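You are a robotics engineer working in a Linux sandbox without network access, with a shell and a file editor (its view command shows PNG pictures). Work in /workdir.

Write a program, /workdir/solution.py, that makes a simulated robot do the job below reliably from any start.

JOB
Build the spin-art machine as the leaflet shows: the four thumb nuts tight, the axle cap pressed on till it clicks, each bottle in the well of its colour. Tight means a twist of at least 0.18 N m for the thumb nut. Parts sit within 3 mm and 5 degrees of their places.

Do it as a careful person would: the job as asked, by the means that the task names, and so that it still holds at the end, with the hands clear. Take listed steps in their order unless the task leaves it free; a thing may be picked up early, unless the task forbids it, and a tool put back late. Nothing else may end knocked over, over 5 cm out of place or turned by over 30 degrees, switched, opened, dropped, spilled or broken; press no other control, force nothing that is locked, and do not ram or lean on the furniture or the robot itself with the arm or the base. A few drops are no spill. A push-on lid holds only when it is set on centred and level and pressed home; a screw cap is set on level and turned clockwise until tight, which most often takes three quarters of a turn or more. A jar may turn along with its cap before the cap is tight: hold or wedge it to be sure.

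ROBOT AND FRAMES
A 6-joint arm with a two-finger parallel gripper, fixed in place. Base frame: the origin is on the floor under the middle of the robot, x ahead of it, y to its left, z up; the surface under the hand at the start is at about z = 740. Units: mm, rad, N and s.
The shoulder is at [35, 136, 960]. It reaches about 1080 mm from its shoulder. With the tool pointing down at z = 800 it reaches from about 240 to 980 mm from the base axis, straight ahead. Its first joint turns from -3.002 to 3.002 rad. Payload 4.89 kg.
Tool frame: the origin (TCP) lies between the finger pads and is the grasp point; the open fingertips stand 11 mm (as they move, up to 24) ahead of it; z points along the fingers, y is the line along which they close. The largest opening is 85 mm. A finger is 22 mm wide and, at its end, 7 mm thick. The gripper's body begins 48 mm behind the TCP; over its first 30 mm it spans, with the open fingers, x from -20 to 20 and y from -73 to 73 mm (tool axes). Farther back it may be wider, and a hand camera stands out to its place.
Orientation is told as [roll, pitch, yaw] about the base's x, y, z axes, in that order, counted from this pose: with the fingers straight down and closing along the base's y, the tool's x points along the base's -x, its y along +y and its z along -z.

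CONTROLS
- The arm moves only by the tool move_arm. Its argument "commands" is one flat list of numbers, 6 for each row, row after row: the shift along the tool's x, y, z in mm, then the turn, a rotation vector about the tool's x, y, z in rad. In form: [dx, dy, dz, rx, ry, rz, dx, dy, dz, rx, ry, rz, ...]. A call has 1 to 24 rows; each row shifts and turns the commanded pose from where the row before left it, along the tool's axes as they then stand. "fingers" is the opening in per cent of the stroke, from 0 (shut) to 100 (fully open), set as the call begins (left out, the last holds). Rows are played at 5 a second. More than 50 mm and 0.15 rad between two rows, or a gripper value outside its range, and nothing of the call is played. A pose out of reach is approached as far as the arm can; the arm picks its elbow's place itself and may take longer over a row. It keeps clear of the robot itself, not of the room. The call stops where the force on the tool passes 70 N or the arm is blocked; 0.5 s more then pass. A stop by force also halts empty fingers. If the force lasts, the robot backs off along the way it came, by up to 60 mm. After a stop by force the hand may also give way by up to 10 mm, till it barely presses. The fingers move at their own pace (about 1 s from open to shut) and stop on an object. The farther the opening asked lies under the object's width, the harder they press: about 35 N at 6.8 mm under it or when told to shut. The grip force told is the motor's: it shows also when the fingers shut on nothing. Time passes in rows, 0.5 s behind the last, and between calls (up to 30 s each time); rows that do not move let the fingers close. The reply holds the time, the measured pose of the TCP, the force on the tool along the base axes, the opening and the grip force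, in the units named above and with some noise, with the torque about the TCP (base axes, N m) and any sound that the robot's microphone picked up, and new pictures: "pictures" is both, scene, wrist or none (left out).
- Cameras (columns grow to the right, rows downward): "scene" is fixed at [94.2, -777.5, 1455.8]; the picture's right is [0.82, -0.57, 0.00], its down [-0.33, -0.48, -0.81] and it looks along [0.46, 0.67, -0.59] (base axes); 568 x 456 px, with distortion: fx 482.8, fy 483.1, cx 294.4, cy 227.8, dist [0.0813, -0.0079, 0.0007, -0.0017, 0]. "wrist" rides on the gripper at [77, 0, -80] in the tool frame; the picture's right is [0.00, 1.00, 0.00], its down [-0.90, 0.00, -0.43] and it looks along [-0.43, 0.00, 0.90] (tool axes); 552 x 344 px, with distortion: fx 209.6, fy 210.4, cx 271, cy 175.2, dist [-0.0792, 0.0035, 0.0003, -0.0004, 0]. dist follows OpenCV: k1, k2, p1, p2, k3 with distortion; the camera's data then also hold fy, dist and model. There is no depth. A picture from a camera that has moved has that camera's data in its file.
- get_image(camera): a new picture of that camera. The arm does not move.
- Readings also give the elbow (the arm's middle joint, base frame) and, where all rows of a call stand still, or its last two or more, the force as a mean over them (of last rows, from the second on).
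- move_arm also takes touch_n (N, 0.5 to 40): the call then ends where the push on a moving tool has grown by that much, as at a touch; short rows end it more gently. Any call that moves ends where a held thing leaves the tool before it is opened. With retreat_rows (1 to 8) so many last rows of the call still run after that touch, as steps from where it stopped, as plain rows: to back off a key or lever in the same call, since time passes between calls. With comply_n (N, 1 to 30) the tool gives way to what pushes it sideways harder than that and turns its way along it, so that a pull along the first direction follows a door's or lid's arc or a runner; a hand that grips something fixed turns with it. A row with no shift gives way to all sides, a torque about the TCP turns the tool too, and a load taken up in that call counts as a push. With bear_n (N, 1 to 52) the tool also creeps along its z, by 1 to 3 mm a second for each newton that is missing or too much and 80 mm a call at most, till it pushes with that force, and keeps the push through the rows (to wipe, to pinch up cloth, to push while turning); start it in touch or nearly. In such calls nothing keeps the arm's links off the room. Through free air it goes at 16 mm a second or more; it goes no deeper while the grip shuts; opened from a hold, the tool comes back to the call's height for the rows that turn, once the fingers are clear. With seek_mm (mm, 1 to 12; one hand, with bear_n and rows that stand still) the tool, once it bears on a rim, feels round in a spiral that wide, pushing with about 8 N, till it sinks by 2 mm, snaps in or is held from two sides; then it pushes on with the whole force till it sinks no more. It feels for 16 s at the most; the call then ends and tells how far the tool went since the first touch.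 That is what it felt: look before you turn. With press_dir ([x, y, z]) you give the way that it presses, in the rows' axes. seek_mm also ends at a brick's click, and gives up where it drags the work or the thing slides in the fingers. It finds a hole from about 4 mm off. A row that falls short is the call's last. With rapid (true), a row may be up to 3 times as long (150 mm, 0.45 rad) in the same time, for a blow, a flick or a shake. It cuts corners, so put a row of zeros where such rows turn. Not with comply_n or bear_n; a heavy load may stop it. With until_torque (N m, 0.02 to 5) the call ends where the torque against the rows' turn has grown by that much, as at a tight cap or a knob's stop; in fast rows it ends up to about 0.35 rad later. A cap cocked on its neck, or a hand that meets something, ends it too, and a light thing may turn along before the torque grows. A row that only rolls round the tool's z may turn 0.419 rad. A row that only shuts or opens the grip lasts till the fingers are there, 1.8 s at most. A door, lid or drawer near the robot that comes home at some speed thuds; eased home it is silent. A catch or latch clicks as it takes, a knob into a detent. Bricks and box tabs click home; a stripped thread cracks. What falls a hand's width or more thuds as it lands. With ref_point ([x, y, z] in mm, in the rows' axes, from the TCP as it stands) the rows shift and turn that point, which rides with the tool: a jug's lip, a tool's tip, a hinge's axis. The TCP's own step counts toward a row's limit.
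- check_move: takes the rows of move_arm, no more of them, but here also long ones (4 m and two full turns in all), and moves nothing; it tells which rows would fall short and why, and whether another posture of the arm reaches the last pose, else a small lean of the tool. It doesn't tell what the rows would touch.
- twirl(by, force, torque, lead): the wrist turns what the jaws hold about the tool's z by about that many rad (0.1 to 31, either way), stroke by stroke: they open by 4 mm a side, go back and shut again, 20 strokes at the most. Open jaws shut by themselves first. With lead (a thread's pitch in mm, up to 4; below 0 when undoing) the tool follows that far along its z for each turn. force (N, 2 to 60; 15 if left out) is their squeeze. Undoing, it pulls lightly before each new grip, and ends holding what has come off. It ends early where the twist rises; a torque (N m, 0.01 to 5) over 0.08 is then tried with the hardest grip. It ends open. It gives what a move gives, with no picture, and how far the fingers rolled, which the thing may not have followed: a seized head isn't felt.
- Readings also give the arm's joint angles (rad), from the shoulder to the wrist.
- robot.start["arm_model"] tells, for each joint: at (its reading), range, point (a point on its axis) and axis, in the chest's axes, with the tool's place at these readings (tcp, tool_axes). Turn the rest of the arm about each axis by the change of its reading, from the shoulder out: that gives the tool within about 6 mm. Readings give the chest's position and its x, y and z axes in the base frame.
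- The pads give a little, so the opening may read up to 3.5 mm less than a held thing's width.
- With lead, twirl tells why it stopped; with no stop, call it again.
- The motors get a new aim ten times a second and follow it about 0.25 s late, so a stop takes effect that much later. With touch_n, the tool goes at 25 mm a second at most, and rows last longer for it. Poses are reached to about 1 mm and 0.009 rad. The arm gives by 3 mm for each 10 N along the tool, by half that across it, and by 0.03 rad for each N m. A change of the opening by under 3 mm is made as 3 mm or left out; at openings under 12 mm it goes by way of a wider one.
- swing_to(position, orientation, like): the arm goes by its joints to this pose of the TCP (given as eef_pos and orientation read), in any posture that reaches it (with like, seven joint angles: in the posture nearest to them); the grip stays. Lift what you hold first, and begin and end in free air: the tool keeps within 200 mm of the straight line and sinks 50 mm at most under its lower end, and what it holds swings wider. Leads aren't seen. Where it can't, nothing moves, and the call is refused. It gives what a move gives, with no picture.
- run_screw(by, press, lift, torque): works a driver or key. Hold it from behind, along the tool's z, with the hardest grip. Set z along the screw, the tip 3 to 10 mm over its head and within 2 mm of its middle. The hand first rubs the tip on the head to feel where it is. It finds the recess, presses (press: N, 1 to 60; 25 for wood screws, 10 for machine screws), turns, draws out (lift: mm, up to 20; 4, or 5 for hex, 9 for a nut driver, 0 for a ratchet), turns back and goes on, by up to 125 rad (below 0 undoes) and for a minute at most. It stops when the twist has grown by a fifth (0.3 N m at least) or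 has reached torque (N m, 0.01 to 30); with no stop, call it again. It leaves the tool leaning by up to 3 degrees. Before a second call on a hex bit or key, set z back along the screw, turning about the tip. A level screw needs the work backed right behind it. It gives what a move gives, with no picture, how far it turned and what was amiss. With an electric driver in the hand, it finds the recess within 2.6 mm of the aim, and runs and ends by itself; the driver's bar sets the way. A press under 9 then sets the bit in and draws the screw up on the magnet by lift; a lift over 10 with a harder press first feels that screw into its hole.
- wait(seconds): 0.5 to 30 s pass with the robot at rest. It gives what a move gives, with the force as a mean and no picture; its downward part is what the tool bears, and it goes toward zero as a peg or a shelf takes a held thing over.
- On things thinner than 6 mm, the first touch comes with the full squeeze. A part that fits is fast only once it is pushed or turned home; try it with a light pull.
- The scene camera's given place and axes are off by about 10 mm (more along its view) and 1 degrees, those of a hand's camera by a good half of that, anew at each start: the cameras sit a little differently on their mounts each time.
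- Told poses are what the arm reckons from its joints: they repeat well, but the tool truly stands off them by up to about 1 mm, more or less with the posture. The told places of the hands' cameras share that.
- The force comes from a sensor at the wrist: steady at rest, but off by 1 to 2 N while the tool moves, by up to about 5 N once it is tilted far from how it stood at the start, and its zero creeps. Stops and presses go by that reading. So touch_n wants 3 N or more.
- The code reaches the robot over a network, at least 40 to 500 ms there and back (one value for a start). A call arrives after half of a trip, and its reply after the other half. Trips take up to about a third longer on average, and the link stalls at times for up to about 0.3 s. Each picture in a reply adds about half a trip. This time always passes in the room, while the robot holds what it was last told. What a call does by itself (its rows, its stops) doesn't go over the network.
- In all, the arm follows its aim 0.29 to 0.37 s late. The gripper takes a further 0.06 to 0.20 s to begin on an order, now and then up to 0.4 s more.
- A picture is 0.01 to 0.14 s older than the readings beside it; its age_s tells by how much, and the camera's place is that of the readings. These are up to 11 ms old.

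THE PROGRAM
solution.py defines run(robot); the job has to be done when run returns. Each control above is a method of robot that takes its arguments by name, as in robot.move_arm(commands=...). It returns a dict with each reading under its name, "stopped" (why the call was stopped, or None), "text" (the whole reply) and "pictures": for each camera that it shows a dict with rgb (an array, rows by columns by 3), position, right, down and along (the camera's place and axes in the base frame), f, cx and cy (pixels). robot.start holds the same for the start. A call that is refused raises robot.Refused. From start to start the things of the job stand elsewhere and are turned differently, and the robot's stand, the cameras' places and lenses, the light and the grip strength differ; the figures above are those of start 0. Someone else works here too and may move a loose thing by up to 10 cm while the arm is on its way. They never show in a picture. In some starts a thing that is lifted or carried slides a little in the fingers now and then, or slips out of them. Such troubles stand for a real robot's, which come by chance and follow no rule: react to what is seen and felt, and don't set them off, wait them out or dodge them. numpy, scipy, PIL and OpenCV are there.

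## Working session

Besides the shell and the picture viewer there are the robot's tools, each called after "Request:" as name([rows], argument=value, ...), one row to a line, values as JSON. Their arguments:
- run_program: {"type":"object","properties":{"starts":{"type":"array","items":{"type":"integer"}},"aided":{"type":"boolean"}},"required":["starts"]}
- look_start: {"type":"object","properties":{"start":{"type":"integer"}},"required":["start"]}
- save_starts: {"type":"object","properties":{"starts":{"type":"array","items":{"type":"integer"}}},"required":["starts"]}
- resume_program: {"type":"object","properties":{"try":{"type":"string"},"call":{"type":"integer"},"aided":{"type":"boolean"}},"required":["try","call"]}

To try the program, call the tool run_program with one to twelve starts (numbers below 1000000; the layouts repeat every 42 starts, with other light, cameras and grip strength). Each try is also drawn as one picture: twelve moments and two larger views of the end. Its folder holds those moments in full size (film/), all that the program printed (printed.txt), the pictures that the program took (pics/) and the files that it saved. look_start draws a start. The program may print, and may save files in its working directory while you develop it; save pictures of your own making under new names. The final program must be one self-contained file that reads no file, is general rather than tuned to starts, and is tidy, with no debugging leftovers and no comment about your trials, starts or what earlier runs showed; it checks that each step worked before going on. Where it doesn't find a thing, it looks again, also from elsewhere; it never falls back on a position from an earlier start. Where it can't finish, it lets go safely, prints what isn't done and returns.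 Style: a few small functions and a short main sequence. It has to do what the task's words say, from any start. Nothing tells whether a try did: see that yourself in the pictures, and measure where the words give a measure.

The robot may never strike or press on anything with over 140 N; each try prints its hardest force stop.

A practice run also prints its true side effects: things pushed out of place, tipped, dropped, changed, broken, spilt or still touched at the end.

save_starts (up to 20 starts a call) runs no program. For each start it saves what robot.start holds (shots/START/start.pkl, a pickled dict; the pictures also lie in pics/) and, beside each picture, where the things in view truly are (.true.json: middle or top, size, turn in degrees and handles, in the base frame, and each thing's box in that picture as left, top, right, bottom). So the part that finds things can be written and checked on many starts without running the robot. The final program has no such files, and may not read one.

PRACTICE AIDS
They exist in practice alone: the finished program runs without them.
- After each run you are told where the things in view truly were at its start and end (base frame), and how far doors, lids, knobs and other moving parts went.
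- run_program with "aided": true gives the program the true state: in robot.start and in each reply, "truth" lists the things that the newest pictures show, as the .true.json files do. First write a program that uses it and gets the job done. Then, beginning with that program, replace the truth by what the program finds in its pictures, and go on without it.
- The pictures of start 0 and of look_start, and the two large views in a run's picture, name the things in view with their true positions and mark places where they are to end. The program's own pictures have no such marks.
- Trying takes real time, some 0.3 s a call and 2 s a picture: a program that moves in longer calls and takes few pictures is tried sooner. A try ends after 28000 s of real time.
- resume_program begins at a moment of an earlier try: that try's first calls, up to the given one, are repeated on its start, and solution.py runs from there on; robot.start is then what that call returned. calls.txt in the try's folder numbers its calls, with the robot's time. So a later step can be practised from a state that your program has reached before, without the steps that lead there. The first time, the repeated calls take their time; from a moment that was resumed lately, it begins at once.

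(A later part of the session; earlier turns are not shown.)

```bash
cd /workdir; ls; cat b.sh; wc -l src/*.py exp/*.py dev.py 2>/dev/null; cat src/p1*.py
```

```text
__pycache__
b.sh
dv.py
exp
fx.pkl
lib0.py
o1.py
o10.py
o11.py
o12.py
o13.py
o14.py
o15.py
o16.py
o17.py
o18.py
o19.py
o2.py
o20.py
o3.py
o4.py
o5.py
o6.py
o7.py
o8.py
o9.py
pics
runs
shots
solution.py
src
src_old1
src_old2
start0
t1.py
t2.py
t3.py
t4.py
t5.py
t6.py
tools.py
v
vis0.py
#!/bin/bash
# b.sh "expfiles" [run step]
cd /workdir; cat src/p[0-9].py src/dev.py $1 > solution.py
if [ -n "$2" ]; then python - $2 $3 <<'P'
import sys,zlib,base64
s=base64.b64encode(zlib.compress(open(f'runs/{sys.argv[1]}/state{sys.argv[2]}.pkl','rb').read())).decode()
t=open('solution.py').read().replace('STATE=None',f'STATE="{s}"');open('solution.py','w').write(t)
P
grep "STATE $3 " runs/$2/log.txt; fi
python -m py_compile solution.py
   25 src/dev.py
  227 src/p1.py
  365 src/p2.py
  149 src/p3.py
  191 src/p4.py
  239 src/p5.py
  246 src/p6.py
   12 exp/e1.py
   15 exp/e2.py
   19 exp/e3.py
   23 exp/e4.py
   16 exp/e5.py
   30 exp/e6.py
   44 exp/e7.py
   21 exp/e8.py
   22 exp/e9.py
 1644 total
"""Builds the spin-art machine of the leaflet. Lengths are in mm, angles in rad."""
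from collections import namedtuple
from functools import lru_cache

import cv2
import numpy as np
from scipy.optimize import least_squares
from scipy.spatial.transform import Rotation

PI = np.pi
TABLE = 740.0
CAMERA = np.array([77.0, 0.0, -80.0])
CELL = 2.0
CORNER = np.array([150.0, -800.0])
GRID = (550, 900)

# ---------------------------------------------------------------- the kit

# Ranges of redness, blueness, brightness and brightness less twice the redness. They are logarithms,
# counted from the table top nearby.
ANY = (-9, 9)
COLOURS = {
    'table': ((-.15, .15), (-.17, .15), (-.8, .7), ANY),
    'wood': ((.42, .95), (-.5, -.02), (-.8, .9), ANY),
    'green': ((-3, -.17), (-3, .02), (-2, 1), ANY),
    'red': ((.95, 4), (-.05, 1), (-3, .4), ANY),
    'yellow': ((.3, .85), (-4, -.45), (-.7, 1.5), ANY),
    'brass': ((.36, .8), (-1.5, -.36), (-1.1, .7), ANY),
    'orange': ((.58, 2), (-2, -.08), (-1.5, .5), ANY),
    'purple': ((.12, 1.1), (.4, 3), (-3, .2), ANY),
    'blue': ((-2, .12), (.45, 3), (-2, .5), ANY),
    'black': ((-.12, .55), (-.12, .42), (-4, -.1), (-9, -.62)),
    'pale': ((.15, .5), (-.04, .36), (-.3, 2), ANY),
}

# A part is a stack of upright tubes. teeth: 6 for a hexagon, more for a gear, -6 for a hexagonal bore.
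Tube = namedtuple('Tube', 'r bore low top teeth phase x y', defaults=(0, 0, 0, 0))
# A ring of points on a part that show a colour or, with shows=False, do not.
Mark = namedtuple('Mark', 'colour r z shows x y', defaults=(True, 0, 0))
# In the part's frame: the opening, the height of the fingertips, the turn of the hand and its place.
Grip = namedtuple('Grip', 'width tip turn x y', defaults=(0, 0))
# period: the turn after which it looks the same (0 if round); spare: grips that only serve to move it.
Kind = namedtuple('Kind', 'tubes marks period grips spare', defaults=([],))

AROUND = np.arange(36) * PI / 18
AXLE, MIDDLE, SPINDLE = (61, 0), (-2.5, 0), (-60, 0)
STUDS = [(123, 63), (-123, -63), (123, -63), (-123, 63)]
PURPLE_WELL, ORANGE_WELL = (21, -59.5), (21, 59.5)
PLATE = (140, 80)
BOARD_TOP = 28
NUT_TRAVEL = 6
BOARD = ([Tube(11, 0, 0, 9.5, 0, 0, *AXLE), Tube(4, 0, 9.5, 71, 0, 0, *AXLE),
          Tube(4, 0, 0, 28.5, 0, 0, *MIDDLE), Tube(4, 0, 0, 24.5, 0, 0, *SPINDLE)]
         + [Tube(3, 0, 0, 48, 0, 0, *stud) for stud in STUDS])


def across(width, tip, turns=AROUND, place=(0, 0)):
    return [Grip(width, tip, turn, *place) for turn in turns]


def bottle(colour):
    return Kind([Tube(13.5, 0, .8, 45), Tube(8.2, 0, 53.5, 64), Tube(2.5, 0, 65, 80)],
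                [Mark(colour, 11, 44), Mark(colour, 7, 0), Mark('pale', 2, 60), Mark(colour, 24, 25, False)],
                0, across(27, 24))


KINDS = {
    'double gear': Kind(
        [Tube(41.7, 0, 0, 8, 26), Tube(20.8, 0, 8, 18, 12), Tube(8.6, 4.3, 18, 30)],
        [Mark('green', 30, 8), Mark('green', 12, 18), Mark('green', 52, 4, False)],
        PI, across(17.2, 20)),
    'spindle gear': Kind(
        [Tube(20.8, 0, 0, 8, 12, PI / 12), Tube(7.9, 0, 8, 48), Tube(4.8, 0, 48, 57, 6)],
        [Mark('red', 13, 8), Mark('red', 2, 44), Mark('red', 29, 4, False)],
        PI / 3, across(16, 26)),
    'crank gear': Kind(
        [Tube(47.7, 0, 0, 8, 30, PI / 30), Tube(10.9, 0, 8, 35), Tube(8, 4.2, 35, 51, 6)],
        [Mark('yellow', 37, 8), Mark('yellow', 22, 8), Mark('yellow', 57, 4, False)],
        PI / 3, across(21.8, 16)),
    'spacer': Kind(
        [Tube(8.8, 3.4, 0, 32)],
        [Mark('black', 4, 3), Mark('black', 4, 29), Mark('black', 20, 16, False)],
        0, across(17.6, 12)),
    'cover': Kind(
        [Tube(17, 14.2, 4, 20, 0, 0, *PURPLE_WELL), Tube(17, 14.2, 4, 20, 0, 0, *ORANGE_WELL),
         Tube(17, 11.8, 4, 13.3, 0, 0, *AXLE), Tube(14.8, 8.6, 4, 15, 0, 0, *SPINDLE)],
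        [Mark('purple', 15.5, 14, True, *PURPLE_WELL), Mark('orange', 15.5, 14, True, *ORANGE_WELL),
         Mark('pale', 14.4, 12, True, *AXLE), Mark('pale', 11.7, 13, True, *SPINDLE)],
        2 * PI, across(34, 5.5, (PI / 2, -PI / 2), AXLE) + across(29.6, 5.5, (PI / 2, -PI / 2), SPINDLE)),
    'thumb nut': Kind(
        [Tube(13, 3.2, 5, 13)],
        [Mark('brass', 9, 12), Mark('brass', 21, 8, False)],
        0, across(26, 4)),
    'splash guard': Kind(
        [Tube(68, 65.3, 39.9, 40), Tube(18.2, 16, 3, 10)],
        [Mark('blue', 36, 4), Mark('blue', 60, 34), Mark('blue', 84, 30, False)],
        0, across(36.5, 4.5)),
    'turntable': Kind(
        [Tube(46, 43, 1, 20), Tube(31.5, 29, 11.4, 11.5), Tube(29, 5.3, 8.4, 8.5, -6)],
        [Mark('pale', 18, 8), Mark('pale', 41, 18), Mark('pale', 57, 12, False)],
        PI / 3, [Grip(3.5, 10, turn, -side * np.sin(turn), side * np.cos(turn))
                 for turn in AROUND for side in (44.5, -44.5)]),
    'canvas': Kind(
        [Tube(28, 0, 0, 16)],
        [Mark('pale', 22, 16), Mark('pale', 3, 16), Mark('pale', 38, 10, False)],
        0, across(56, 5.5)),
    'crank': Kind(
        [Tube(15, 8.1, 0, 14.5, -6), Tube(8, 0, 15, 39, 0, 0, 35.7)],
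        [Mark('red', 12, 13), Mark('wood', 3, 35, True, 35.7), Mark('red', 24, 8, False)],
        2 * PI, across(30, 4, (0, PI)), across(16, 20, place=(35.7, 0))),
    'axle cap': Kind(
        [Tube(8.8, 0, 0, 13)],
        [Mark('black', 5, 7), Mark('black', 17, 8, False)],
        0, across(17.6, 4)),
    'purple bottle': bottle('purple'),
    'orange bottle': bottle('orange'),
}

# The leaflet's steps: a part, its place on the board, and over the board's top the height of its foot when it
# rests there and when it first meets what it goes on. twists: degrees to try where teeth or flats do not meet;
# key: the part on whose hexagon it sits.
Step = namedtuple('Step', 'name place seat entry twists key', defaults=((), None))
STEPS = [Step(*step) for step in (
    ('double gear', MIDDLE, 0, 29),
    ('spindle gear', SPINDLE, 0, 25, (10, -10)),
    ('crank gear', AXLE, 9.5, 71, (4, -4)),
    *(('spacer', stud, 0, 48) for stud in STUDS),
    ('cover', (0, 0), 32, 71),
    *(('thumb nut', stud, 42, 48) for stud in STUDS),
    ('splash guard', SPINDLE, 36, 58),
    ('turntable', SPINDLE, 50, 76, (30, 15, -15), 'spindle gear'),
    ('canvas', SPINDLE, 58, 70),
    ('crank', AXLE, 47, 71, (12, -12, 24, -24, 6, -6), 'crank gear'),
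    ('axle cap', AXLE, 64.5, 71),
    ('purple bottle', PURPLE_WELL, 36, 52),
    ('orange bottle', ORANGE_WELL, 36, 52))]


# ---------------------------------------------------------------- geometry

def frame(x=0.0, y=0.0, z=0.0, turn=(0, 0, 0)):
    """A pose as a 4 x 4 matrix; turn is a rotation vector or an angle about z."""
    pose = np.eye(4)
    pose[:3, :3] = Rotation.from_rotvec((0, 0, turn) if np.isscalar(turn) else turn).as_matrix()
    pose[:3, 3] = x, y, z
    return pose


def carry(pose, points):
    return np.asarray(points, float) @ pose[:3, :3].T + pose[:3, 3]


def heading(pose):
    return np.arctan2(pose[1, 0], pose[0, 0])


def tilt(pose):
    return np.arccos(np.clip(pose[2, 2], -1, 1))


def level(pose):
    """The pose, set upright."""
    return frame(*pose[:3, 3], heading(pose))


def wrap(angle, period=2 * PI):
    return (angle + period / 2) % period - period / 2


def apart(a, b):
    """The level distance between two poses."""
    return np.hypot(*(a - b)[:2, 3])


def ring(r, angles, z, x=0.0, y=0.0):
    return np.stack([x + r * np.cos(angles), y + r * np.sin(angles), np.full(len(angles), z)], 1)


def radii(tube, angles):
    """The outer and inner radius of a tube in these directions."""
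    outer, inner = np.full(np.shape(angles), tube.r), np.full(np.shape(angles), tube.bore)
    if tube.teeth:
        off = np.abs(wrap(angles - tube.phase, 2 * PI / abs(tube.teeth)))
        if tube.teeth > 6:
            outer = outer - np.interp(off * tube.teeth / (2 * PI), [.09, .2, .33], [0, 2.8, 6.3])
        elif tube.teeth > 0:
            outer = outer / np.cos(off)
        else:
            inner = inner / np.cos(off)
    return outer, inner


def shell(kind):
    """Points on a part's outside, in its own frame."""
    points = [ring(tube.r, AROUND, z, tube.x, tube.y) for tube in kind.tubes for z in (tube.low, tube.top)]
    points.append(ring(.5 * kind.tubes[0].r, AROUND, 0))
    if kind is KINDS['cover']:
        points.append(box_points(((-PLATE[0], -PLATE[1], 0), (*PLATE, 0)), 12))
    return np.vstack(points)


def finger_length(width):
    """How far the fingertips stand ahead of the TCP."""
    return np.sqrt(57 ** 2 - (width / 2 - 6) ** 2) - 32.7


def finger_boxes(width):
    """Opposite corners of the boxes that make up both fingers, in the tool's frame."""
    half, tip = width / 2, finger_length(width)
    boxes = [((-11, half, tip - 37), (11, half + 7.5, tip)),
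             ((-7, half, tip - 37), (7, half + 13, tip - 11)),
             ((-14, half, tip - 58), (14, half + 24, tip - 37)),
             ((-20, half, -78), (20, min(half + 45, 73), tip - 44))]
    return [np.array(box) * (1, side, 1) for box in boxes for side in (1, -1)]


def box_points(box, step):
    axes = [np.linspace(a, b, int(abs(b - a) / step) + 2) for a, b in zip(*box)]
    return np.stack(np.meshgrid(*axes), -1).reshape(-1, 3)


def tool_pose(reply):
    pose = frame(*reply['eef_pos'])
    pose[:3, :3] = Rotation.from_euler('xyz', reply['orientation']).as_matrix() * (-1, 1, -1)
    return pose
```

```bash
cd /workdir; cat src/p2*.py
```

```text
# ---------------------------------------------------------------- seeing

# How far a pose is likely to be off: three shifts and three turns.
ON_TABLE = (2, 2, 0, 0, 0, .1)
IN_HAND = (.15, 1.5, 3, .005, .005, .01)
ANY_WAY = (3, 3, 3, .2, .2, .2)
# The least support by edges at which a part counts as seen.
FOUND = .25
# The tilts in which a fallen part may come to rest, the likelier ones several times.
TILTS = np.radians([0, 0, 0, 90, 90, 90, 90, 105, 180, 180, 10, 25, 45, 70, 135])


class View:
    """A wrist picture with its camera. trim corrects the camera's place on the hand (mm) and its axes (0.01 rad)."""

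    def __init__(self, reply, trim):
        self.picture = picture = reply['pictures']['wrist']
        self.rgb = cv2.GaussianBlur(picture['rgb'].astype(np.float32), (0, 0), 0.7)
        self.lens = np.array([[picture['f'], 0, picture['cx']], [0, picture['fy'], picture['cy']], [0, 0, 1]])
        self.dist = np.array(picture['dist'], float)
        self.told = Rotation.from_matrix([picture['right'], picture['down'], picture['along']]).as_matrix()
        self.tool, self.width = tool_pose(reply), reply['width']
        self.tint = self.against_table()
        self.maps = {}
        self.correct(trim)
        self.mask_fingers()
        self.grain = self.edge_directions()

    def correct(self, trim):
        self.trim = trim
        self.eye = carry(self.tool, CAMERA + trim[:3])
        self.axes = Rotation.from_rotvec(trim[3:6] / 100).as_matrix() @ self.told
        return self

    def mask_fingers(self):
        self.free = np.zeros(self.rgb.shape[:2], np.uint8)
        self.free[4:-4, 4:-4] = 1
        for box in finger_boxes(self.width):
            corners = self.project(carry(self.tool, box_points(box, 100)))
            cv2.fillConvexPoly(self.free, cv2.convexHull(np.int32(corners.round())), 0)
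        self.free = cv2.erode(self.free, np.ones((7, 7)))

    def against_table(self):
        red, green, blue = np.log(self.rgb + 6).transpose(2, 0, 1)
        tint = np.dstack([red - green, blue - green, green])
        table = (tint[..., 0] < -.12) & (tint[..., 1] < .05) & (green > np.log(45))
        usual = np.median(tint[table], 0) if table.sum() > 500 else np.array([-.32, -.23, 4.7])
        weight = np.float32((np.abs(tint - usual)[..., :2] < (.14, .12)).all(2) & table)
        near = cv2.GaussianBlur(np.dstack([tint * weight[..., None], weight]), (0, 0), 14)
        tint -= (near[..., :3] + usual * 1e-3) / (near[..., 3:] + 1e-3)
        return np.dstack([tint, tint[..., 2] - 2 * tint[..., 0]]).astype(np.float32)

    def edge_directions(self):
        """For each pixel, the square of the complex direction of its edge; it fades to 0 where there is none."""
        shades = np.sqrt(self.rgb + 4)
        along = (cv2.Sobel(shades, -1, 0, 1) - 1j * cv2.Sobel(shades, -1, 1, 0)) / 8
        return np.complex64((along ** 2).sum(2) / ((np.abs(along) ** 2).sum(2) + .06) * self.free)

    def colour(self, name):
        """How well each pixel has this colour, from 0 to 1."""
        if name not in self.maps:
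            low, high = np.transpose(COLOURS[name])
            inside = np.minimum(self.tint - low, high - self.tint) / (.1, .1, .3, .3)
            self.maps[name] = np.float32(np.clip(inside.min(2) + .5, 0, 1))
        return self.maps[name]

    def project(self, points):
        seen = (points - self.eye) @ self.axes.T
        x, y = np.moveaxis(seen[..., :2] / np.maximum(seen[..., 2:], 1), -1, 0)
        k1, k2, p1, p2, k3 = self.dist
        rr = np.minimum(x * x + y * y, 4.5)
        gain = 1 + rr * (k1 + rr * (k2 + rr * k3))
        bent = np.stack([x * gain + 2 * p1 * x * y + p2 * (rr + 2 * x * x),
                         y * gain + 2 * p2 * x * y + p1 * (rr + 2 * y * y)], -1)
        return bent * np.diag(self.lens)[:2] + self.lens[:2, 2]

    def rays(self, mask):
        """For the pixels of a mask, the way from the eye that leads 1 mm down."""
        pixels = np.argwhere(mask & (self.free > 0))[:, None, ::-1].astype(float)
        if not len(pixels):
            return np.zeros((0, 3))
        flat = cv2.undistortPointsIter(pixels, self.lens, self.dist, None, None, (3, 30, 1e-3))[:, 0]
        rays = np.c_[flat, np.ones(len(flat))] @ self.axes
        rays = rays[rays[:, 2] < -.3]
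        return rays / -rays[:, 2:]

    def on_plane(self, mask, z):
        """Where the pixels of a mask lie, if they are at height z."""
        return (self.eye + self.rays(mask) * (self.eye[2] - z))[:, :2]

    def read(self, image, pixels):
        """The nearest pixels' values; those outside the picture read as its rim."""
        u, v = np.moveaxis(np.clip(pixels + .5, 0, np.array(image.shape[1::-1]) - 1).astype(int), -1, 0)
        return image[v, u]

    def across(self, points, tangents, reach):
        """Colour profiles across the edges through these points, in steps of half a pixel."""
        pixels = self.project(points)
        along = self.project(points + .2 * tangents) - pixels
        normals = along[:, ::-1] * (1, -1) / (np.linalg.norm(along, axis=1)[:, None] + 1e-9)
        lines = pixels[:, None] + normals[:, None] * np.arange(-reach, reach + .1, .5)[:, None]
        profiles = cv2.remap(self.rgb, np.float32(lines), None, cv2.INTER_LINEAR)
        return pixels, normals, profiles, self.read(self.free, lines).all(1)


def peaks(steps):
    """For each row of half-pixel samples, the offset of its peak from the middle, and its height."""
    best = steps[:, 1:-1].argmax(1)
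    before, peak, after = (steps[np.arange(len(steps)), best + k] for k in range(3))
    shift = np.clip(.5 * (before - after) / np.minimum(before - 2 * peak + after, -1e-6), -1, 1)
    return .5 * (best + 1 + shift - (steps.shape[1] - 1) / 2), peak * (peak >= np.maximum(before, after))


def outline(tubes, eye):
    """Points and tangents of the edges that an eye sees, all in the part's frame."""
    points, tangents = [], []
    for tube in tubes:
        count = 14 * tube.teeth if tube.teeth > 6 else 6 * int(max(6, tube.r * .7))
        angles = np.arange(count) * 2 * PI / count + .01
        for side, z in [(0, tube.top), (0, tube.low), (1, tube.top), (1, tube.low)][:4 if tube.bore else 2]:
            here, onward = (ring(radii(tube, a)[side], a, z, tube.x, tube.y) for a in (angles, angles + 1e-3))
            points.append(here)
            tangents.append(onward - here)
        dx, dy = eye[0] - tube.x, eye[1] - tube.y
        if tube.teeth == 6:
            flanks = tube.phase + AROUND[3::6]
        elif tube.teeth <= 0 and np.hypot(dx, dy) > tube.r:
            flanks = np.arctan2(dy, dx) + np.arccos(tube.r / np.hypot(dx, dy)) * np.array([-1, 1])
        else:
            continue
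        for z in np.arange(tube.low + 1, tube.top - .9, 1.2):
            points.append(ring(radii(tube, flanks)[0], flanks, z, tube.x, tube.y))
            tangents.append([(0, 0, 1)] * len(flanks))
    points, tangents = np.vstack(points), np.vstack(tangents)
    sight = (eye - points) / np.linalg.norm(eye - points, axis=1)[:, None]
    x, y, z = (points + sight * np.r_[.7:10:.7, 10:90:2][:, None, None]).T
    shown = np.ones(len(points), bool)
    for tube in tubes:
        outer, inner = radii(tube, np.arctan2(y - tube.y, x - tube.x))
        r = np.hypot(x - tube.x, y - tube.y)
        shown &= ~((r < outer - .15) & (r > inner + .15) & (z > tube.low) & (z < tube.top)).any(1)
    return points[shown], tangents[shown] / np.linalg.norm(tangents[shown], axis=1)[:, None]


def edges(view, tubes, pose, reach):
    """Outline points with the nearest picture edge of each: its pixel, its normal and its strength."""
    points, tangents = outline(tubes, carry(np.linalg.inv(pose), view.eye))
    pixels, normals, profiles, free = view.across(carry(pose, points), tangents @ pose[:3, :3].T, reach + 1)
    shades = np.sqrt(profiles + 4)
    offsets, strength = peaks(np.linalg.norm(shades[:, 2:] - shades[:, :-2], axis=2))
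    return points[free], (pixels + normals * offsets[:, None])[free], normals[free], strength[free]


def fit(views, tubes, pose, slack, reaches=(4, 2.5, 1.5, 1.5), pivot=None):
    """Moves a pose onto the edges in the pictures. slack: how far it is likely to shift and to turn about
    the pivot, along the hand's level axes. Gives the pose and the share of its outline that is on an edge."""
    axes = frame(*(pose[:3, 3] if pivot is None else pivot), heading(views[-1].tool))
    local = np.linalg.inv(axes) @ pose

    def moved(change):
        return axes @ frame(*(change * slack)[:3], (change * slack)[3:]) @ local

    def misses(change):
        return np.concatenate([((view.project(carry(moved(change), points)) - pixels) * normals).sum(1)
                               for view, (points, pixels, normals, _) in zip(views, found)])

    change = np.zeros(6)
    for reach in reaches:
        found = [edges(view, tubes, moved(change), reach) for view in views]
        strength = np.concatenate([entry[3] for entry in found])
        if len(strength) < 15:
            return pose, 0.0
        for _ in range(3):
            miss = misses(change)
            slope = np.stack([misses(change + step) - miss for step in np.eye(6) * .01]) * 100
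            weight = np.clip(strength / .7, 0, 1) / (1 + (3 * miss / reach) ** 2) * 300 / len(miss)
            change -= np.linalg.solve(slope * weight @ slope.T + np.eye(6), slope * weight @ miss + change)
    return moved(change), np.mean((np.abs(misses(change)) < .8) & (strength > .25))


def lock(views, tubes, pose, span, rise=0):
    """Shifts a pose, by up to span sideways and rise upward, to where its outline runs most along edges.
    Gives the pose and that support, from 0 to 1."""
    steps = np.arange(-span, span + .1, 1.2)
    shifts = np.stack(np.meshgrid(steps, steps, np.arange(-rise, rise + .1, 2.5)), -1).reshape(-1, 3)
    support, count = np.zeros(len(shifts)), 0
    for view in views:
        points, tangents = outline(tubes, carry(np.linalg.inv(pose), view.eye))
        points, onward = (carry(pose, p)[::len(p) // 150 + 1] for p in (points, points + .2 * tangents))
        pixels = view.project(points)
        free = view.read(view.free, pixels) > 0
        along = np.exp(-2j * np.angle((view.project(onward) - pixels) @ (1, 1j)))
        support += (view.read(view.grain, view.project(points[free] + shifts[:, None])) @ along[free]).real
        count += free.sum()
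    return frame(*shifts[support.argmax()]) @ pose, support.max() / max(count, 20 * len(views))


def best_turn(views, kind, pose):
    """Turns a toothed or hexagonal part to where its outline meets the strongest edges."""
    def strength(turned):
        return sum(np.sqrt(edges(view, kind.tubes, turned, .5)[3]).sum() for view in views)

    if not 0 < kind.period < 2 * PI:
        return pose
    pitch = 2 * PI / max(kind.tubes[0].teeth, 6)
    pose = max((pose @ frame(turn=turn) for turn in np.arange(12) * pitch / 12), key=strength)
    pose = fit(views, kind.tubes, pose, (1, 1, 0, 0, 0, .05), (1.5, 1.5))[0]
    return max((pose @ frame(turn=turn) for turn in np.arange(0, kind.period - .01, pitch)), key=strength)


def likeness(marks, views, poses):
    """How well the marks show at each of these poses, from 0 to 1. Poses that fail one mark get no further."""
    scores, alive = np.ones(len(poses)), np.arange(len(poses))
    for mark in marks:
        points = (poses[alive, :3] @ np.c_[ring(mark.r, AROUND[::3], mark.z, mark.x, mark.y), np.ones(12)].T).swapaxes(1, 2)
        total, weights = 0, 1e-3
        for view in views:
            pixels = view.project(points)
            weight = view.read(view.free, pixels) * (300 / np.linalg.norm(points - view.eye, axis=2)) ** 2
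            shown = view.read(view.colour(mark.colour), pixels)
            total = total + (weight * (shown if mark.shows else 1 - shown)).sum(1)
            weights = weights + weight.sum(1)
        scores[alive] *= total / weights
        scores[scores < .08] = 0
        alive = np.flatnonzero(scores)
    return scores ** (1 / len(marks))


def spot(kind, views, z, allowed):
    """Likely poses of a part that stands at height z, each with its likeness, the best first."""
    mark = kind.marks[0]
    seen = np.vstack([view.on_plane(view.colour(mark.colour) > .5, z + mark.z) for view in views])
    seen = np.unique((seen / 3).round(), axis=0) * 3
    if mark.r > 5:
        seen = (seen[:, None] + ring(mark.r, AROUND[::3], 0)[:, :2]).reshape(-1, 2)
        seen, votes = np.unique((seen / 3).round(), axis=0, return_counts=True)
        seen = seen[votes >= 6] * 3
    seen = seen[allowed(seen)]
    poses, scores = np.zeros((0, 4, 4)), np.zeros(0)
    for turn in np.arange(90) * PI / 45 if kind.period == 2 * PI else [0]:
        tried = np.tile(frame(z=z, turn=turn) @ frame(-mark.x, -mark.y), (len(seen), 1, 1))
        tried[:, :2, 3] += seen
        like = likeness(kind.marks, views, tried)
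        poses, scores = np.vstack([poses, tried[like > 0]]), np.r_[scores, like[like > 0]]
    found = []
    while len(poses):
        best = poses[scores.argmax()]
        near = np.hypot(*(poses - best)[:, :2, 3].T) < 1.8 * kind.tubes[0].r
        middle = poses[near & (scores > .95 * scores.max()), :3, 3].mean(0)
        found.append((frame(*middle, heading(best)), scores.max()))
        poses, scores = poses[~near], scores[~near]
    return found


def sightings(kind, views, z, allowed, most):
    """Poses of up to so many parts of a kind, each with a score from its colours and edges, the best first."""
    found = []
    for pose, score in spot(kind, views, z, allowed)[:most + 3]:
        nearest = sorted((view for view in views if view.read(view.free, view.project(pose[:3, 3]))),
                         key=lambda view: np.linalg.norm(view.eye - pose[:3, 3]))[:3]
        if nearest and score > .6:
            if kind.tubes[0].teeth <= 6:
                pose = lock(nearest, kind.tubes, pose, 8.4)[0]
            slack = (2, 2, 0, 0, 0, .05 * (kind.period == 2 * PI))
            fits = [fit([view], kind.tubes, pose, slack, (2.5, 1.5)) for view in nearest]
            found.append((fits[0][0], score + np.mean([share for _, share in fits])))
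    return sorted(found, key=lambda entry: -entry[1])


def guesses(kind, views, floors, allowed):
    """Poses in any attitude and on any of the floors that suit a part's colours, the best first."""
    mark, count, chance = kind.marks[0], 10000, np.random.default_rng()
    rays = [view.rays(view.colour(mark.colour) > .5) for view in views]
    eyes, rays = np.repeat([view.eye for view in views], list(map(len, rays)), 0), np.vstack(rays)
    poses, scores = np.zeros((0, 4, 4)), np.zeros(0)
    for _ in range(12 * (len(rays) > 0)):
        spin, yaw, angle = chance.uniform(0, 2 * PI, (3, count))
        turns = Rotation.from_euler('zyz', np.c_[spin, chance.choice(TILTS, count), yaw]).as_matrix()
        anchors = np.einsum('nij,nj->ni', turns, ring(mark.r, angle, mark.z, mark.x, mark.y))
        z = chance.choice(floors, count) - (turns[:, 2] @ shell(kind)[::3].T).min(1) + anchors[:, 2]
        pixels = chance.integers(len(rays), size=count)
        tried = np.tile(np.eye(4), (count, 1, 1))
        tried[:, :3, :3] = turns
        tried[:, :3, 3] = eyes[pixels] + rays[pixels] * (eyes[pixels, 2] - z)[:, None] - anchors
        tried = tried[allowed(tried)]
        like = likeness(kind.marks, views, tried)
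        poses, scores = np.vstack([poses, tried[like > .4]]), np.r_[scores, like[like > .4]]
    poses = poses[np.argsort(-scores)]
    ends = poses[:, :3] @ np.transpose([(0, 0, -20, 1), (kind.tubes[-1].x, 0, 40, 1)])
    return poses[np.sort(np.unique((ends.reshape(-1, 6) / 12).round(), axis=0, return_index=True)[1])]


def examine(kind, views, starts, allowed):
    """The pose, near one of the starts, that suits close pictures best, and its support by their edges."""
    def polished(pose):
        middle = carry(pose, shell(kind).mean(0))
        pose = best_turn(views, kind, fit(views, kind.tubes, pose, ANY_WAY, (4, 2.5, 1.5), middle)[0])
        pose = fit(views, kind.tubes, pose, ANY_WAY, (2, 1.5), middle)[0]
        plausible = allowed(pose[None])[0] and likeness(kind.marks, views, pose[None])[0] > .5
        return pose, lock(views, kind.tubes, pose, 0)[1] * plausible

    def best(entries, count):
        return sorted(entries, key=lambda entry: -entry[1])[:count]

    found, chance, middle = [], np.random.default_rng(), frame(*shell(kind).mean(0))
    for spread in (.3, .15, 0):
        locked = [lock(views, kind.tubes, pose, 6, 2.5) for pose in starts]
        found = best(found + [polished(pose) for pose, _ in best(locked, 6)], 3)
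        starts = [pose @ middle @ frame(turn=turn) @ np.linalg.inv(middle) for pose, _ in found
                  for turn in [(PI, 0, 0), *chance.normal(0, spread, (12, 3))]]
    return found[0]


def rough_board(view):
    """The pose of the board's top, from the largest patch of wood in the picture."""
    wood = cv2.morphologyEx(np.uint8(view.colour('wood') > .5), cv2.MORPH_OPEN, np.ones((7, 7)))
    count, labels, stats, _ = cv2.connectedComponentsWithStats(wood)
    if count < 2:
        return None
    patch = view.on_plane(labels == 1 + stats[1:, 4].argmax(), TABLE + BOARD_TOP)
    if len(patch) < 500:
        return None
    middle, size, degrees = cv2.minAreaRect(np.float32(patch))
    if np.abs(np.sort(size) - np.sort(PLATE) * 2).max() > 45:
        return None
    return frame(*middle, TABLE + BOARD_TOP, np.radians(degrees) + (size[1] > size[0]) * PI / 2)


def board_edges(view, board, reach):
    """Points on the rim of the board's top where wood meets table in the picture, with pixels and normals."""
    corners = np.array([(1, 1, 0), (-1, 1, 0), (-1, -1, 0), (1, -1, 0)]) * (*PLATE, 0)
    sides = list(zip(corners, np.roll(corners, 1, 0)))
    points = np.vstack([np.linspace(a, b, 50)[2:-2] for a, b in sides])
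    tangents = np.repeat([np.sign(b - a) for a, b in sides], 46, 0)
    outward = np.cross((0, 0, 1), tangents)
    pixels, normals, profiles, free = view.across(carry(board, points), tangents @ board[:3, :3].T, reach + 4)
    red, green, blue = profiles.transpose(2, 0, 1)
    warmth = (red - green) / (red + green + 10)
    inner, outer = warmth[:, :-16], warmth[:, 16:]
    meets = (inner > .01) & (inner < .25) & (outer < np.minimum(inner - .06, 0)) & (blue < green + 4)[:, 16:]
    offsets, strength = peaks(((red - green)[:, 6:-10] - (red - green)[:, 10:-6]) * meets)
    sharp = ((carry(np.linalg.inv(board), view.eye) - points) * outward).sum(1) < -2
    good = free & sharp & (strength > 0)
    return points[good], (pixels + normals * offsets[:, None])[good], normals[good]


def fit_board(views, board, trim, calibrate=False):
    """Fits the board's pose to its rim in the pictures and, if asked, the camera's trim as well.
    Gives both, and how many rim points agree."""
    def unpack(x):
        return board @ frame(x[0], x[1], 0, x[2] / 100), x[4:] if calibrate else trim

    def misses(x):
        pose, tried = unpack(x)
        return np.concatenate([((view.correct(tried).project(carry(pose, points)) - pixels) * normals).sum(1)
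                               for view, (points, pixels, normals) in zip(views, rims)]) + x[3]

    x = np.r_[np.zeros(4), trim][:10 if calibrate else 4]
    for reach in (20, 10, 4, 2.5):
        rims = [board_edges(view.correct(unpack(x)[1]), unpack(x)[0], reach) for view in views]
        x = least_squares(lambda y: np.r_[misses(y), .02 * y, .5 * y[3]], x,
                          loss='soft_l1', f_scale=max(.3, reach / 10)).x
    return *unpack(x), np.sum(np.abs(misses(x)) < .8)
```

```bash
cd /workdir; cat src/p3*.py src/p4*.py
```

```text
# ---------------------------------------------------------------- the bench

NOWHERE = frame()
LANDMARKS = ('cover', 'thumb nut', 'splash guard', 'purple bottle', 'orange bottle')


class Part:
    """A part of the kit. views: the close pictures that gave its pose, if any."""

    def __init__(self, name, pose):
        self.name, self.kind, self.pose, self.views = name, KINDS[name], pose, []
        self.shell = shell(self.kind)

    def outside(self):
        return carry(self.pose, self.shell)

    def sits_on(self, seat):
        """Whether it is on this seat; a thumb nut may be any way down its stud."""
        lowest = -NUT_TRAVEL - 2 if self.name == 'thumb nut' else -3
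        turned = abs(wrap(heading(self.pose) - heading(seat))) if self.kind.period == 2 * PI else 0
        return (apart(self.pose, seat) < 2.5 and lowest < (self.pose - seat)[2, 3] < 2
                and max(tilt(self.pose), turned) < .07)


def shifted(tube, pose):
    x, y, z = carry(pose, (tube.x, tube.y, 0))
    return tube._replace(x=x, y=y, low=tube.low + z, top=tube.top + z)


def cells(points):
    """The indices of the map cells under these points."""
    index = np.clip(((points[..., :2] - CORNER) / CELL + .5).astype(int), 0, np.array(GRID) - 1)
    return index[..., 0], index[..., 1]


def cell_points(z):
    x, y = np.indices(GRID) * CELL + CORNER[:, None, None]
    return np.stack([x, y, np.full(GRID, z)], -1)


def disc(radius):
    return cv2.getStructuringElement(cv2.MORPH_ELLIPSE, (2 * int(radius / CELL) + 1,) * 2)


def footprint(points):
    rim = cv2.convexHull(np.int32(np.stack(cells(points)[::-1], 1)))
    return cv2.fillConvexPoly(np.zeros(GRID, np.uint8), rim, 1) > 0


def pile(heights, pose, tubes, plate=None):
    """Raises a height map to the tops of these tubes and, if given, of a plate of that thickness."""
    for tube in tubes:
        points = carry(pose, np.vstack([ring(tube.r + .5, AROUND, z, tube.x, tube.y) for z in (tube.low, tube.top)]))
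        solid = footprint(points)
        if tube.bore > 20:
            solid &= ~footprint(carry(pose, ring(tube.bore - 1.5, AROUND, tube.top)))
        np.maximum(heights, points[:, 2].max(), out=heights, where=solid)
    if plate is not None:
        points = carry(pose, box_points(((-PLATE[0], -PLATE[1], plate), (*PLATE, plate)), 999))
        np.maximum(heights, points[:, 2].max(), out=heights, where=footprint(points))
    return heights


class Bench:
    """What is known to stand where: the board, the loose and the mounted parts, and all else."""

    def __init__(self, board):
        self.board, self.loose, self.mounted = board, [], []
        self.others, self.top = np.zeros(GRID, np.float32), np.ones(GRID, bool)

    @property
    def table(self):
        return self.board[2, 3] - BOARD_TOP

    def heights(self, without=None):
        """A map of the heights of all that stands on the table; bare table reads 0."""
        heights = pile(self.others.copy(), self.board, BOARD, 0)
        for part in self.loose + self.mounted:
            if part is not without:
                pile(heights, part.pose, part.kind.tubes, 4 if part.name == 'cover' else None)
        return heights

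    def covered(self, without=None):
        """A map of where the board and the known parts stand."""
        covered = pile(np.zeros(GRID), self.board, [], 0) > 0
        for part in self.loose + self.mounted:
            if part is not without:
                covered |= footprint(part.outside())
        return covered

    def may_hold(self, part, poses):
        """Which of these poses a lost part may have: on the table, and not in the place of a like part."""
        middles = poses[:, :3] @ np.r_[part.shell.mean(0), 1]
        fine = self.top[cells(middles)] & (self.others[cells(middles)] < TABLE + 100)
        for known in self.loose + self.mounted:
            if known is not part and known.kind.marks[0].colour == part.kind.marks[0].colour:
                x, y, z = carry(np.linalg.inv(known.pose), middles).T
                for tube in known.kind.tubes:
                    fine &= (np.hypot(x - tube.x, y - tube.y) > tube.r + 2) | (z > tube.top + 2) | (z < tube.low - 9)
        return fine

    def track(self, view):
        """Follows the board, which slides easily: by its rim, or by the cover and what stands on it.
        Tells whether the picture showed it well enough."""
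        names = [part.name for part in self.mounted]
        if 'cover' in names:
            tubes = [] if names.count('thumb nut') == 4 else [tube._replace(low=36) for tube in BOARD[4:]]
            for part in self.mounted[names.index('cover'):]:
                local = np.linalg.inv(self.board) @ part.pose
                tubes += [shifted(tube, local) for tube in part.kind.tubes if part.name in LANDMARKS]
            board, share = fit([view], tubes, self.board, (3, 3, 0, 0, 0, .03), (8, 5, 3, 1.5, 1.5))
            seen = share > .3
        else:
            board, _, share = fit_board([view], self.board, view.trim)
            seen = share >= 60
        SAY('track', (board - self.board)[:2, 3], round(np.degrees(wrap(heading(board) - heading(self.board))), 2), round(share, 2), board[:2, 3])
        if seen:
            for part in self.mounted:
                part.pose = board @ np.linalg.inv(self.board) @ part.pose
            self.board = board
        return seen

    def survey(self, views, wanted):
        """Finds the wanted parts (a list of names), and maps the walls, the leaflet and other things."""
        points = cell_points(TABLE)
        bare = np.max([view.read(view.colour('table') * view.free, view.project(points)) for view in views], 0)
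        bare = cv2.morphologyEx(np.uint8(bare > .5), cv2.MORPH_OPEN, disc(6))
        _, labels, stats, _ = cv2.connectedComponentsWithStats(cv2.dilate(bare, disc(10)))
        bare[labels != 1 + stats[1:, 4].argmax()] = 0
        top = cv2.fillConvexPoly(np.zeros(GRID, np.uint8), cv2.convexHull(cv2.findNonZero(bare)), 1)
        self.top, near_bare = top > 0, cv2.dilate(bare, disc(75)) & top > 0
        for name in sorted(set(wanted), key=lambda name: (name != 'cover', -KINDS[name].tubes[0].r, name[0] == 'a')):
            taken = self.covered()
            found = sightings(KINDS[name], views, self.table, lambda xy: (near_bare & ~taken)[cells(xy)],
                              wanted.count(name))
            poses = [pose for pose, score in found if score > 1.1] + [NOWHERE] * 4
            self.loose += [Part(name, pose) for pose in poses[:wanted.count(name)]]
        known = cv2.dilate(np.uint8(self.covered()), disc(12))
        self.map_others(bare, cv2.morphologyEx(top & (1 - bare) & (1 - known), cv2.MORPH_OPEN, disc(6)))

    def map_others(self, bare, things):
        """Small things count as low, wide ones as slopes like the leaflet, the table's far sides as walls."""
        wide = cv2.dilate(cv2.morphologyEx(things, cv2.MORPH_OPEN, disc(40)), disc(20)) & things
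        depth = np.cumsum(wide, 0) * CELL
        self.others = np.float32(things * (TABLE + 16) + np.minimum(2 * depth, 250) * wide)
        rows, columns = np.nonzero(bare)
        self.others[rows.max() + 4:] = self.others[:, columns.max() + 4:] = TABLE + 500


# ---------------------------------------------------------------- the arm

SHOULDER = np.array([60.0, 0.0, 960.0])
CRUISE = TABLE + 215
STILL = [0] * 6
# What it costs to come within so many mm of a thing, and to ask for what the arm cannot do.
MARGINS = {0: 1000, 2: 100, 4: 20, 6: 5, 9: 1, 13: .2}
BARRED = 1e6
FOREARM = box_points(((-250, -50, -55), (50, 190, -55)), 16)


def hand(x, y, z, yaw=0.0, lean=0.0, roll=0.0):
    """A pose of the tool; it points down, or with a lean toward its yaw."""
    return tool_pose({'eef_pos': (x, y, z), 'orientation': (roll, -lean, yaw)})


def raised(pose, rise):
    return frame(z=rise) @ pose


def posture(pose):
    """For a pose of the tool: the first joint's angle, the forearm's end and the last joint's angle."""
    wrist = carry(pose, (0, 0, -242)) - SHOULDER
    swing = np.arctan2(wrist[1], wrist[0]) - np.arcsin(134 / max(np.hypot(*wrist[:2]), 134))
    side = np.array([-np.sin(swing), np.cos(swing), 0])
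    outward = np.cross(pose[:3, 2], side)
    outward /= np.linalg.norm(outward)
    forearm = SHOULDER + wrist - 134 * side - 100 * outward
    return swing, forearm, np.arctan2(outward @ pose[:3, 1], -outward @ pose[:3, 0])


def stretch(pose):
    """The distance from the shoulder to the forearm's end; 817 with a straight elbow."""
    return np.linalg.norm(posture(pose)[1] - SHOULDER)


def within_reach(pose, most=808):
    return 185 < stretch(pose) < most and abs(posture(pose)[2]) < 2.93


def drawn_in(pose, most=806):
    """The pose, shifted toward the robot as far as the arm's reach asks."""
    while stretch(pose) > most:
        swing = posture(pose)[0]
        pose = frame(-2 * np.cos(swing), -2 * np.sin(swing)) @ pose
    return pose


def stance(pose):
    """The arguments of hand() for a pose, with the yaw counted on from the arm's own direction."""
    roll, pitch, yaw = Rotation.from_matrix(pose[:3, :3] * (-1, 1, -1)).as_euler('xyz')
    swing = posture(pose)[0]
    return np.r_[pose[:3, 3], swing + wrap(yaw - swing), -pitch, roll]


@lru_cache
def hand_points(width):
    """Points of the gripper's body with the camera, and of the fingers."""
    boxes = [((35, -24, -115), (108, 24, -68)), ((-42, -42, -290), (42, 42, -78))]
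    body = np.vstack([box_points(box, 13) for box in boxes])
    return body, np.vstack([box_points(box, 4 if box[1][2] > -5 else 9) for box in finger_boxes(width)])


class Room:
    """Rates poses of the hand by how near it comes to the things in a height map."""

    def __init__(self, heights):
        self.heights = heights
        self.levels = np.stack([cv2.dilate(heights, disc(margin)) + margin for margin in MARGINS], -1)

    @staticmethod
    def points(pose, width):
        """Points of the arm's last links and of the fingers."""
        swing, forearm, _ = posture(pose)
        body, fingers = hand_points(round(width))
        return np.vstack([carry(frame(*forearm, swing), FOREARM), carry(pose, body)]), carry(pose, fingers)

    def cost(self, pose, width):
        links, fingers = self.points(pose, width)
        points = np.vstack([links, fingers])
        touching = (self.levels[cells(points)] > points[:, 2:]).sum(0)
        barred = links[:, 2].min() < TABLE + 8 or not within_reach(pose)
        return np.sqrt(touching) @ list(MARGINS.values()) + .1 * abs(posture(pose)[2]) + BARRED * barred

    def corner(self, start, end, radius):
        """The corner of the two-legged level way that leads over the fewest things."""
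        coarse = cv2.dilate(self.heights, np.ones((5, 5)))[2::5, 2::5]
        need = np.maximum(cv2.dilate(coarse, disc(radius / 5)), cv2.dilate(coarse, disc(130 / 5)) - 100)
        corners = np.vstack([(start + end) / 2, cell_points(0)[::12, ::12, :2].reshape(-1, 2)])
        along = np.linspace(0, 1, 40)[:, None, None]
        ways = np.concatenate([start + (corners - start) * along, corners + (end - corners) * along])
        out = np.linalg.norm(ways - SHOULDER[:2], axis=2)
        astray = (out < min(380, *out[[0, -1], 0])) | (out > max(860, *out[[0, -1], 0]))
        rows, columns = cells(ways)
        toll = 1 + np.maximum(need[rows // 5, columns // 5] - TABLE, 0) / 25 + 50 * astray
        return corners[(toll[1:] * np.linalg.norm(np.diff(ways, axis=0), axis=2)).sum(0).argmin()]

    def way(self, start, end, width, load, clearance):
        """Poses from start to end that keep the hand and its load (points in the tool's frame) over all things."""
        first, last = stance(start), stance(end)
        radius = np.hypot(*(load @ start[:3, :3].T)[:, :2].T).max(initial=25) + 25
        corners = np.array([first[:2], self.corner(first[:2], last[:2], radius), last[:2]])
        reached = np.r_[0, np.linalg.norm(np.diff(corners, axis=0), axis=1).cumsum()]
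        along = np.linspace(0, reached[-1], 60)
        stances = np.linspace(first, last, 60)
        stances[:, :2] = np.transpose([np.interp(along, reached, values) for values in corners.T])
        poses = [drawn_in(hand(*values), max(806, stretch(start), stretch(end))) for values in stances]
        need = []
        for pose in poses:
            points = np.vstack([*self.points(pose, width), carry(pose, load)])
            below = np.maximum(self.levels[(*cells(points), -1)] - max(MARGINS), TABLE)
            need.append(min(pose[2, 3] + (below - points[:, 2]).max() + clearance, CRUISE))
        need[0], need[-1] = max(need[0], first[2]), max(need[-1], last[2])
        heights = (need - 1.5 * np.maximum(np.abs(along - along[:, None]) - 15, 0)).max(1)
        return [raised(pose, z - pose[2, 3]) for pose, z in zip(poses, heights)] + [end]


class Trouble(Exception):
    """Something went wrong."""


class Arm:
    def __init__(self, robot):
        self.robot, self.trim, self.sounds = robot, np.zeros(6), ''
        self.note(robot.start)

    def note(self, reply):
        self.reply, self.pose, self.width = reply, tool_pose(reply), reply['width']
        self.sounds += reply['text'].partition('heard:')[2].partition('\n')[0]

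    def play(self, rows, opening=None, **options):
        """Plays rows of move_arm. Tells what stopped them, if anything."""
        if opening is not None:
            options['fingers'] = float(np.clip(opening / .85, 0, 100))
        for first in range(0, len(rows), 24):
            commands = [float(value) for row in rows[first:first + 24] for value in row]
            self.note(self.robot.move_arm(commands=commands, **options))
            if self.reply['stopped']:
                break
        return self.reply['stopped']

    def rows(self, goals, step, turn=.13):
        """Rows that lead through the poses in straight lines, by so many mm and rad a row."""
        stances = np.array([stance(pose) for pose in (self.pose, *goals)])
        changes = np.abs(np.diff(stances, axis=0))
        efforts = np.maximum(np.linalg.norm(changes[:, :3], axis=1) / step, changes[:, 3:].sum(1) / turn)
        reached = np.r_[0, efforts.cumsum()]
        along = np.linspace(0, reached[-1], int(reached[-1]) + 2)
        poses = [hand(*values) for values in zip(*(np.interp(along, reached, values) for values in stances.T))]
        shifts = [np.linalg.inv(here) @ there for here, there in zip(poses, poses[1:])]
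        return [[*shift[:3, 3], *Rotation.from_matrix(shift[:3, :3]).as_rotvec()] for shift in shifts]

    def move(self, *goals, step=40, **options):
        return self.play(self.rows(goals, step), **options)

    def go(self, *goals, **options):
        """A move that nothing should stop."""
        stopped = self.move(*goals, **options)
        if stopped:
            raise Trouble(stopped)

    def can_reach(self, pose):
        """Whether the arm can come down to a pose from above."""
        above = [drawn_in(raised(low, max(TABLE + 160 - low[2, 3], 0))) for low in (self.pose, pose)]
        commands = np.ravel(self.rows([*above, pose], 120, .6)).tolist()
        return 'every row is in reach' in self.robot.check_move(commands=commands)['text']

    def roll_to(self, angle, step, **options):
        """Sets the fingers, then turns the last joint to an angle, by so many rad a row."""
        by = angle - self.reply['joint angles'][-1]
        count = int(abs(by) / step) + 1
        return self.play([STILL] + [[0, 0, 0, 0, 0, by / count]] * count, **options)

    def grip(self, opening):
        self.play([STILL] * 2, opening)

    def look(self):
        self.play([STILL], pictures='wrist')
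        return View(self.reply, self.trim)


def look_around(arm, board):
    """Pictures of the whole table."""
    views = []
    arm.go(drawn_in(raised(arm.pose, max(1020 - arm.pose[2, 3], 0))), opening=85)
    for dx, dy in ((-200, 0), (-200, 300), (50, 330), (50, 0), (50, -330), (-200, -300)):
        arm.go(drawn_in(hand(board[0, 3] + dx, board[1, 3] + dy, 1020)))
        views.append(arm.look())
    return views
```

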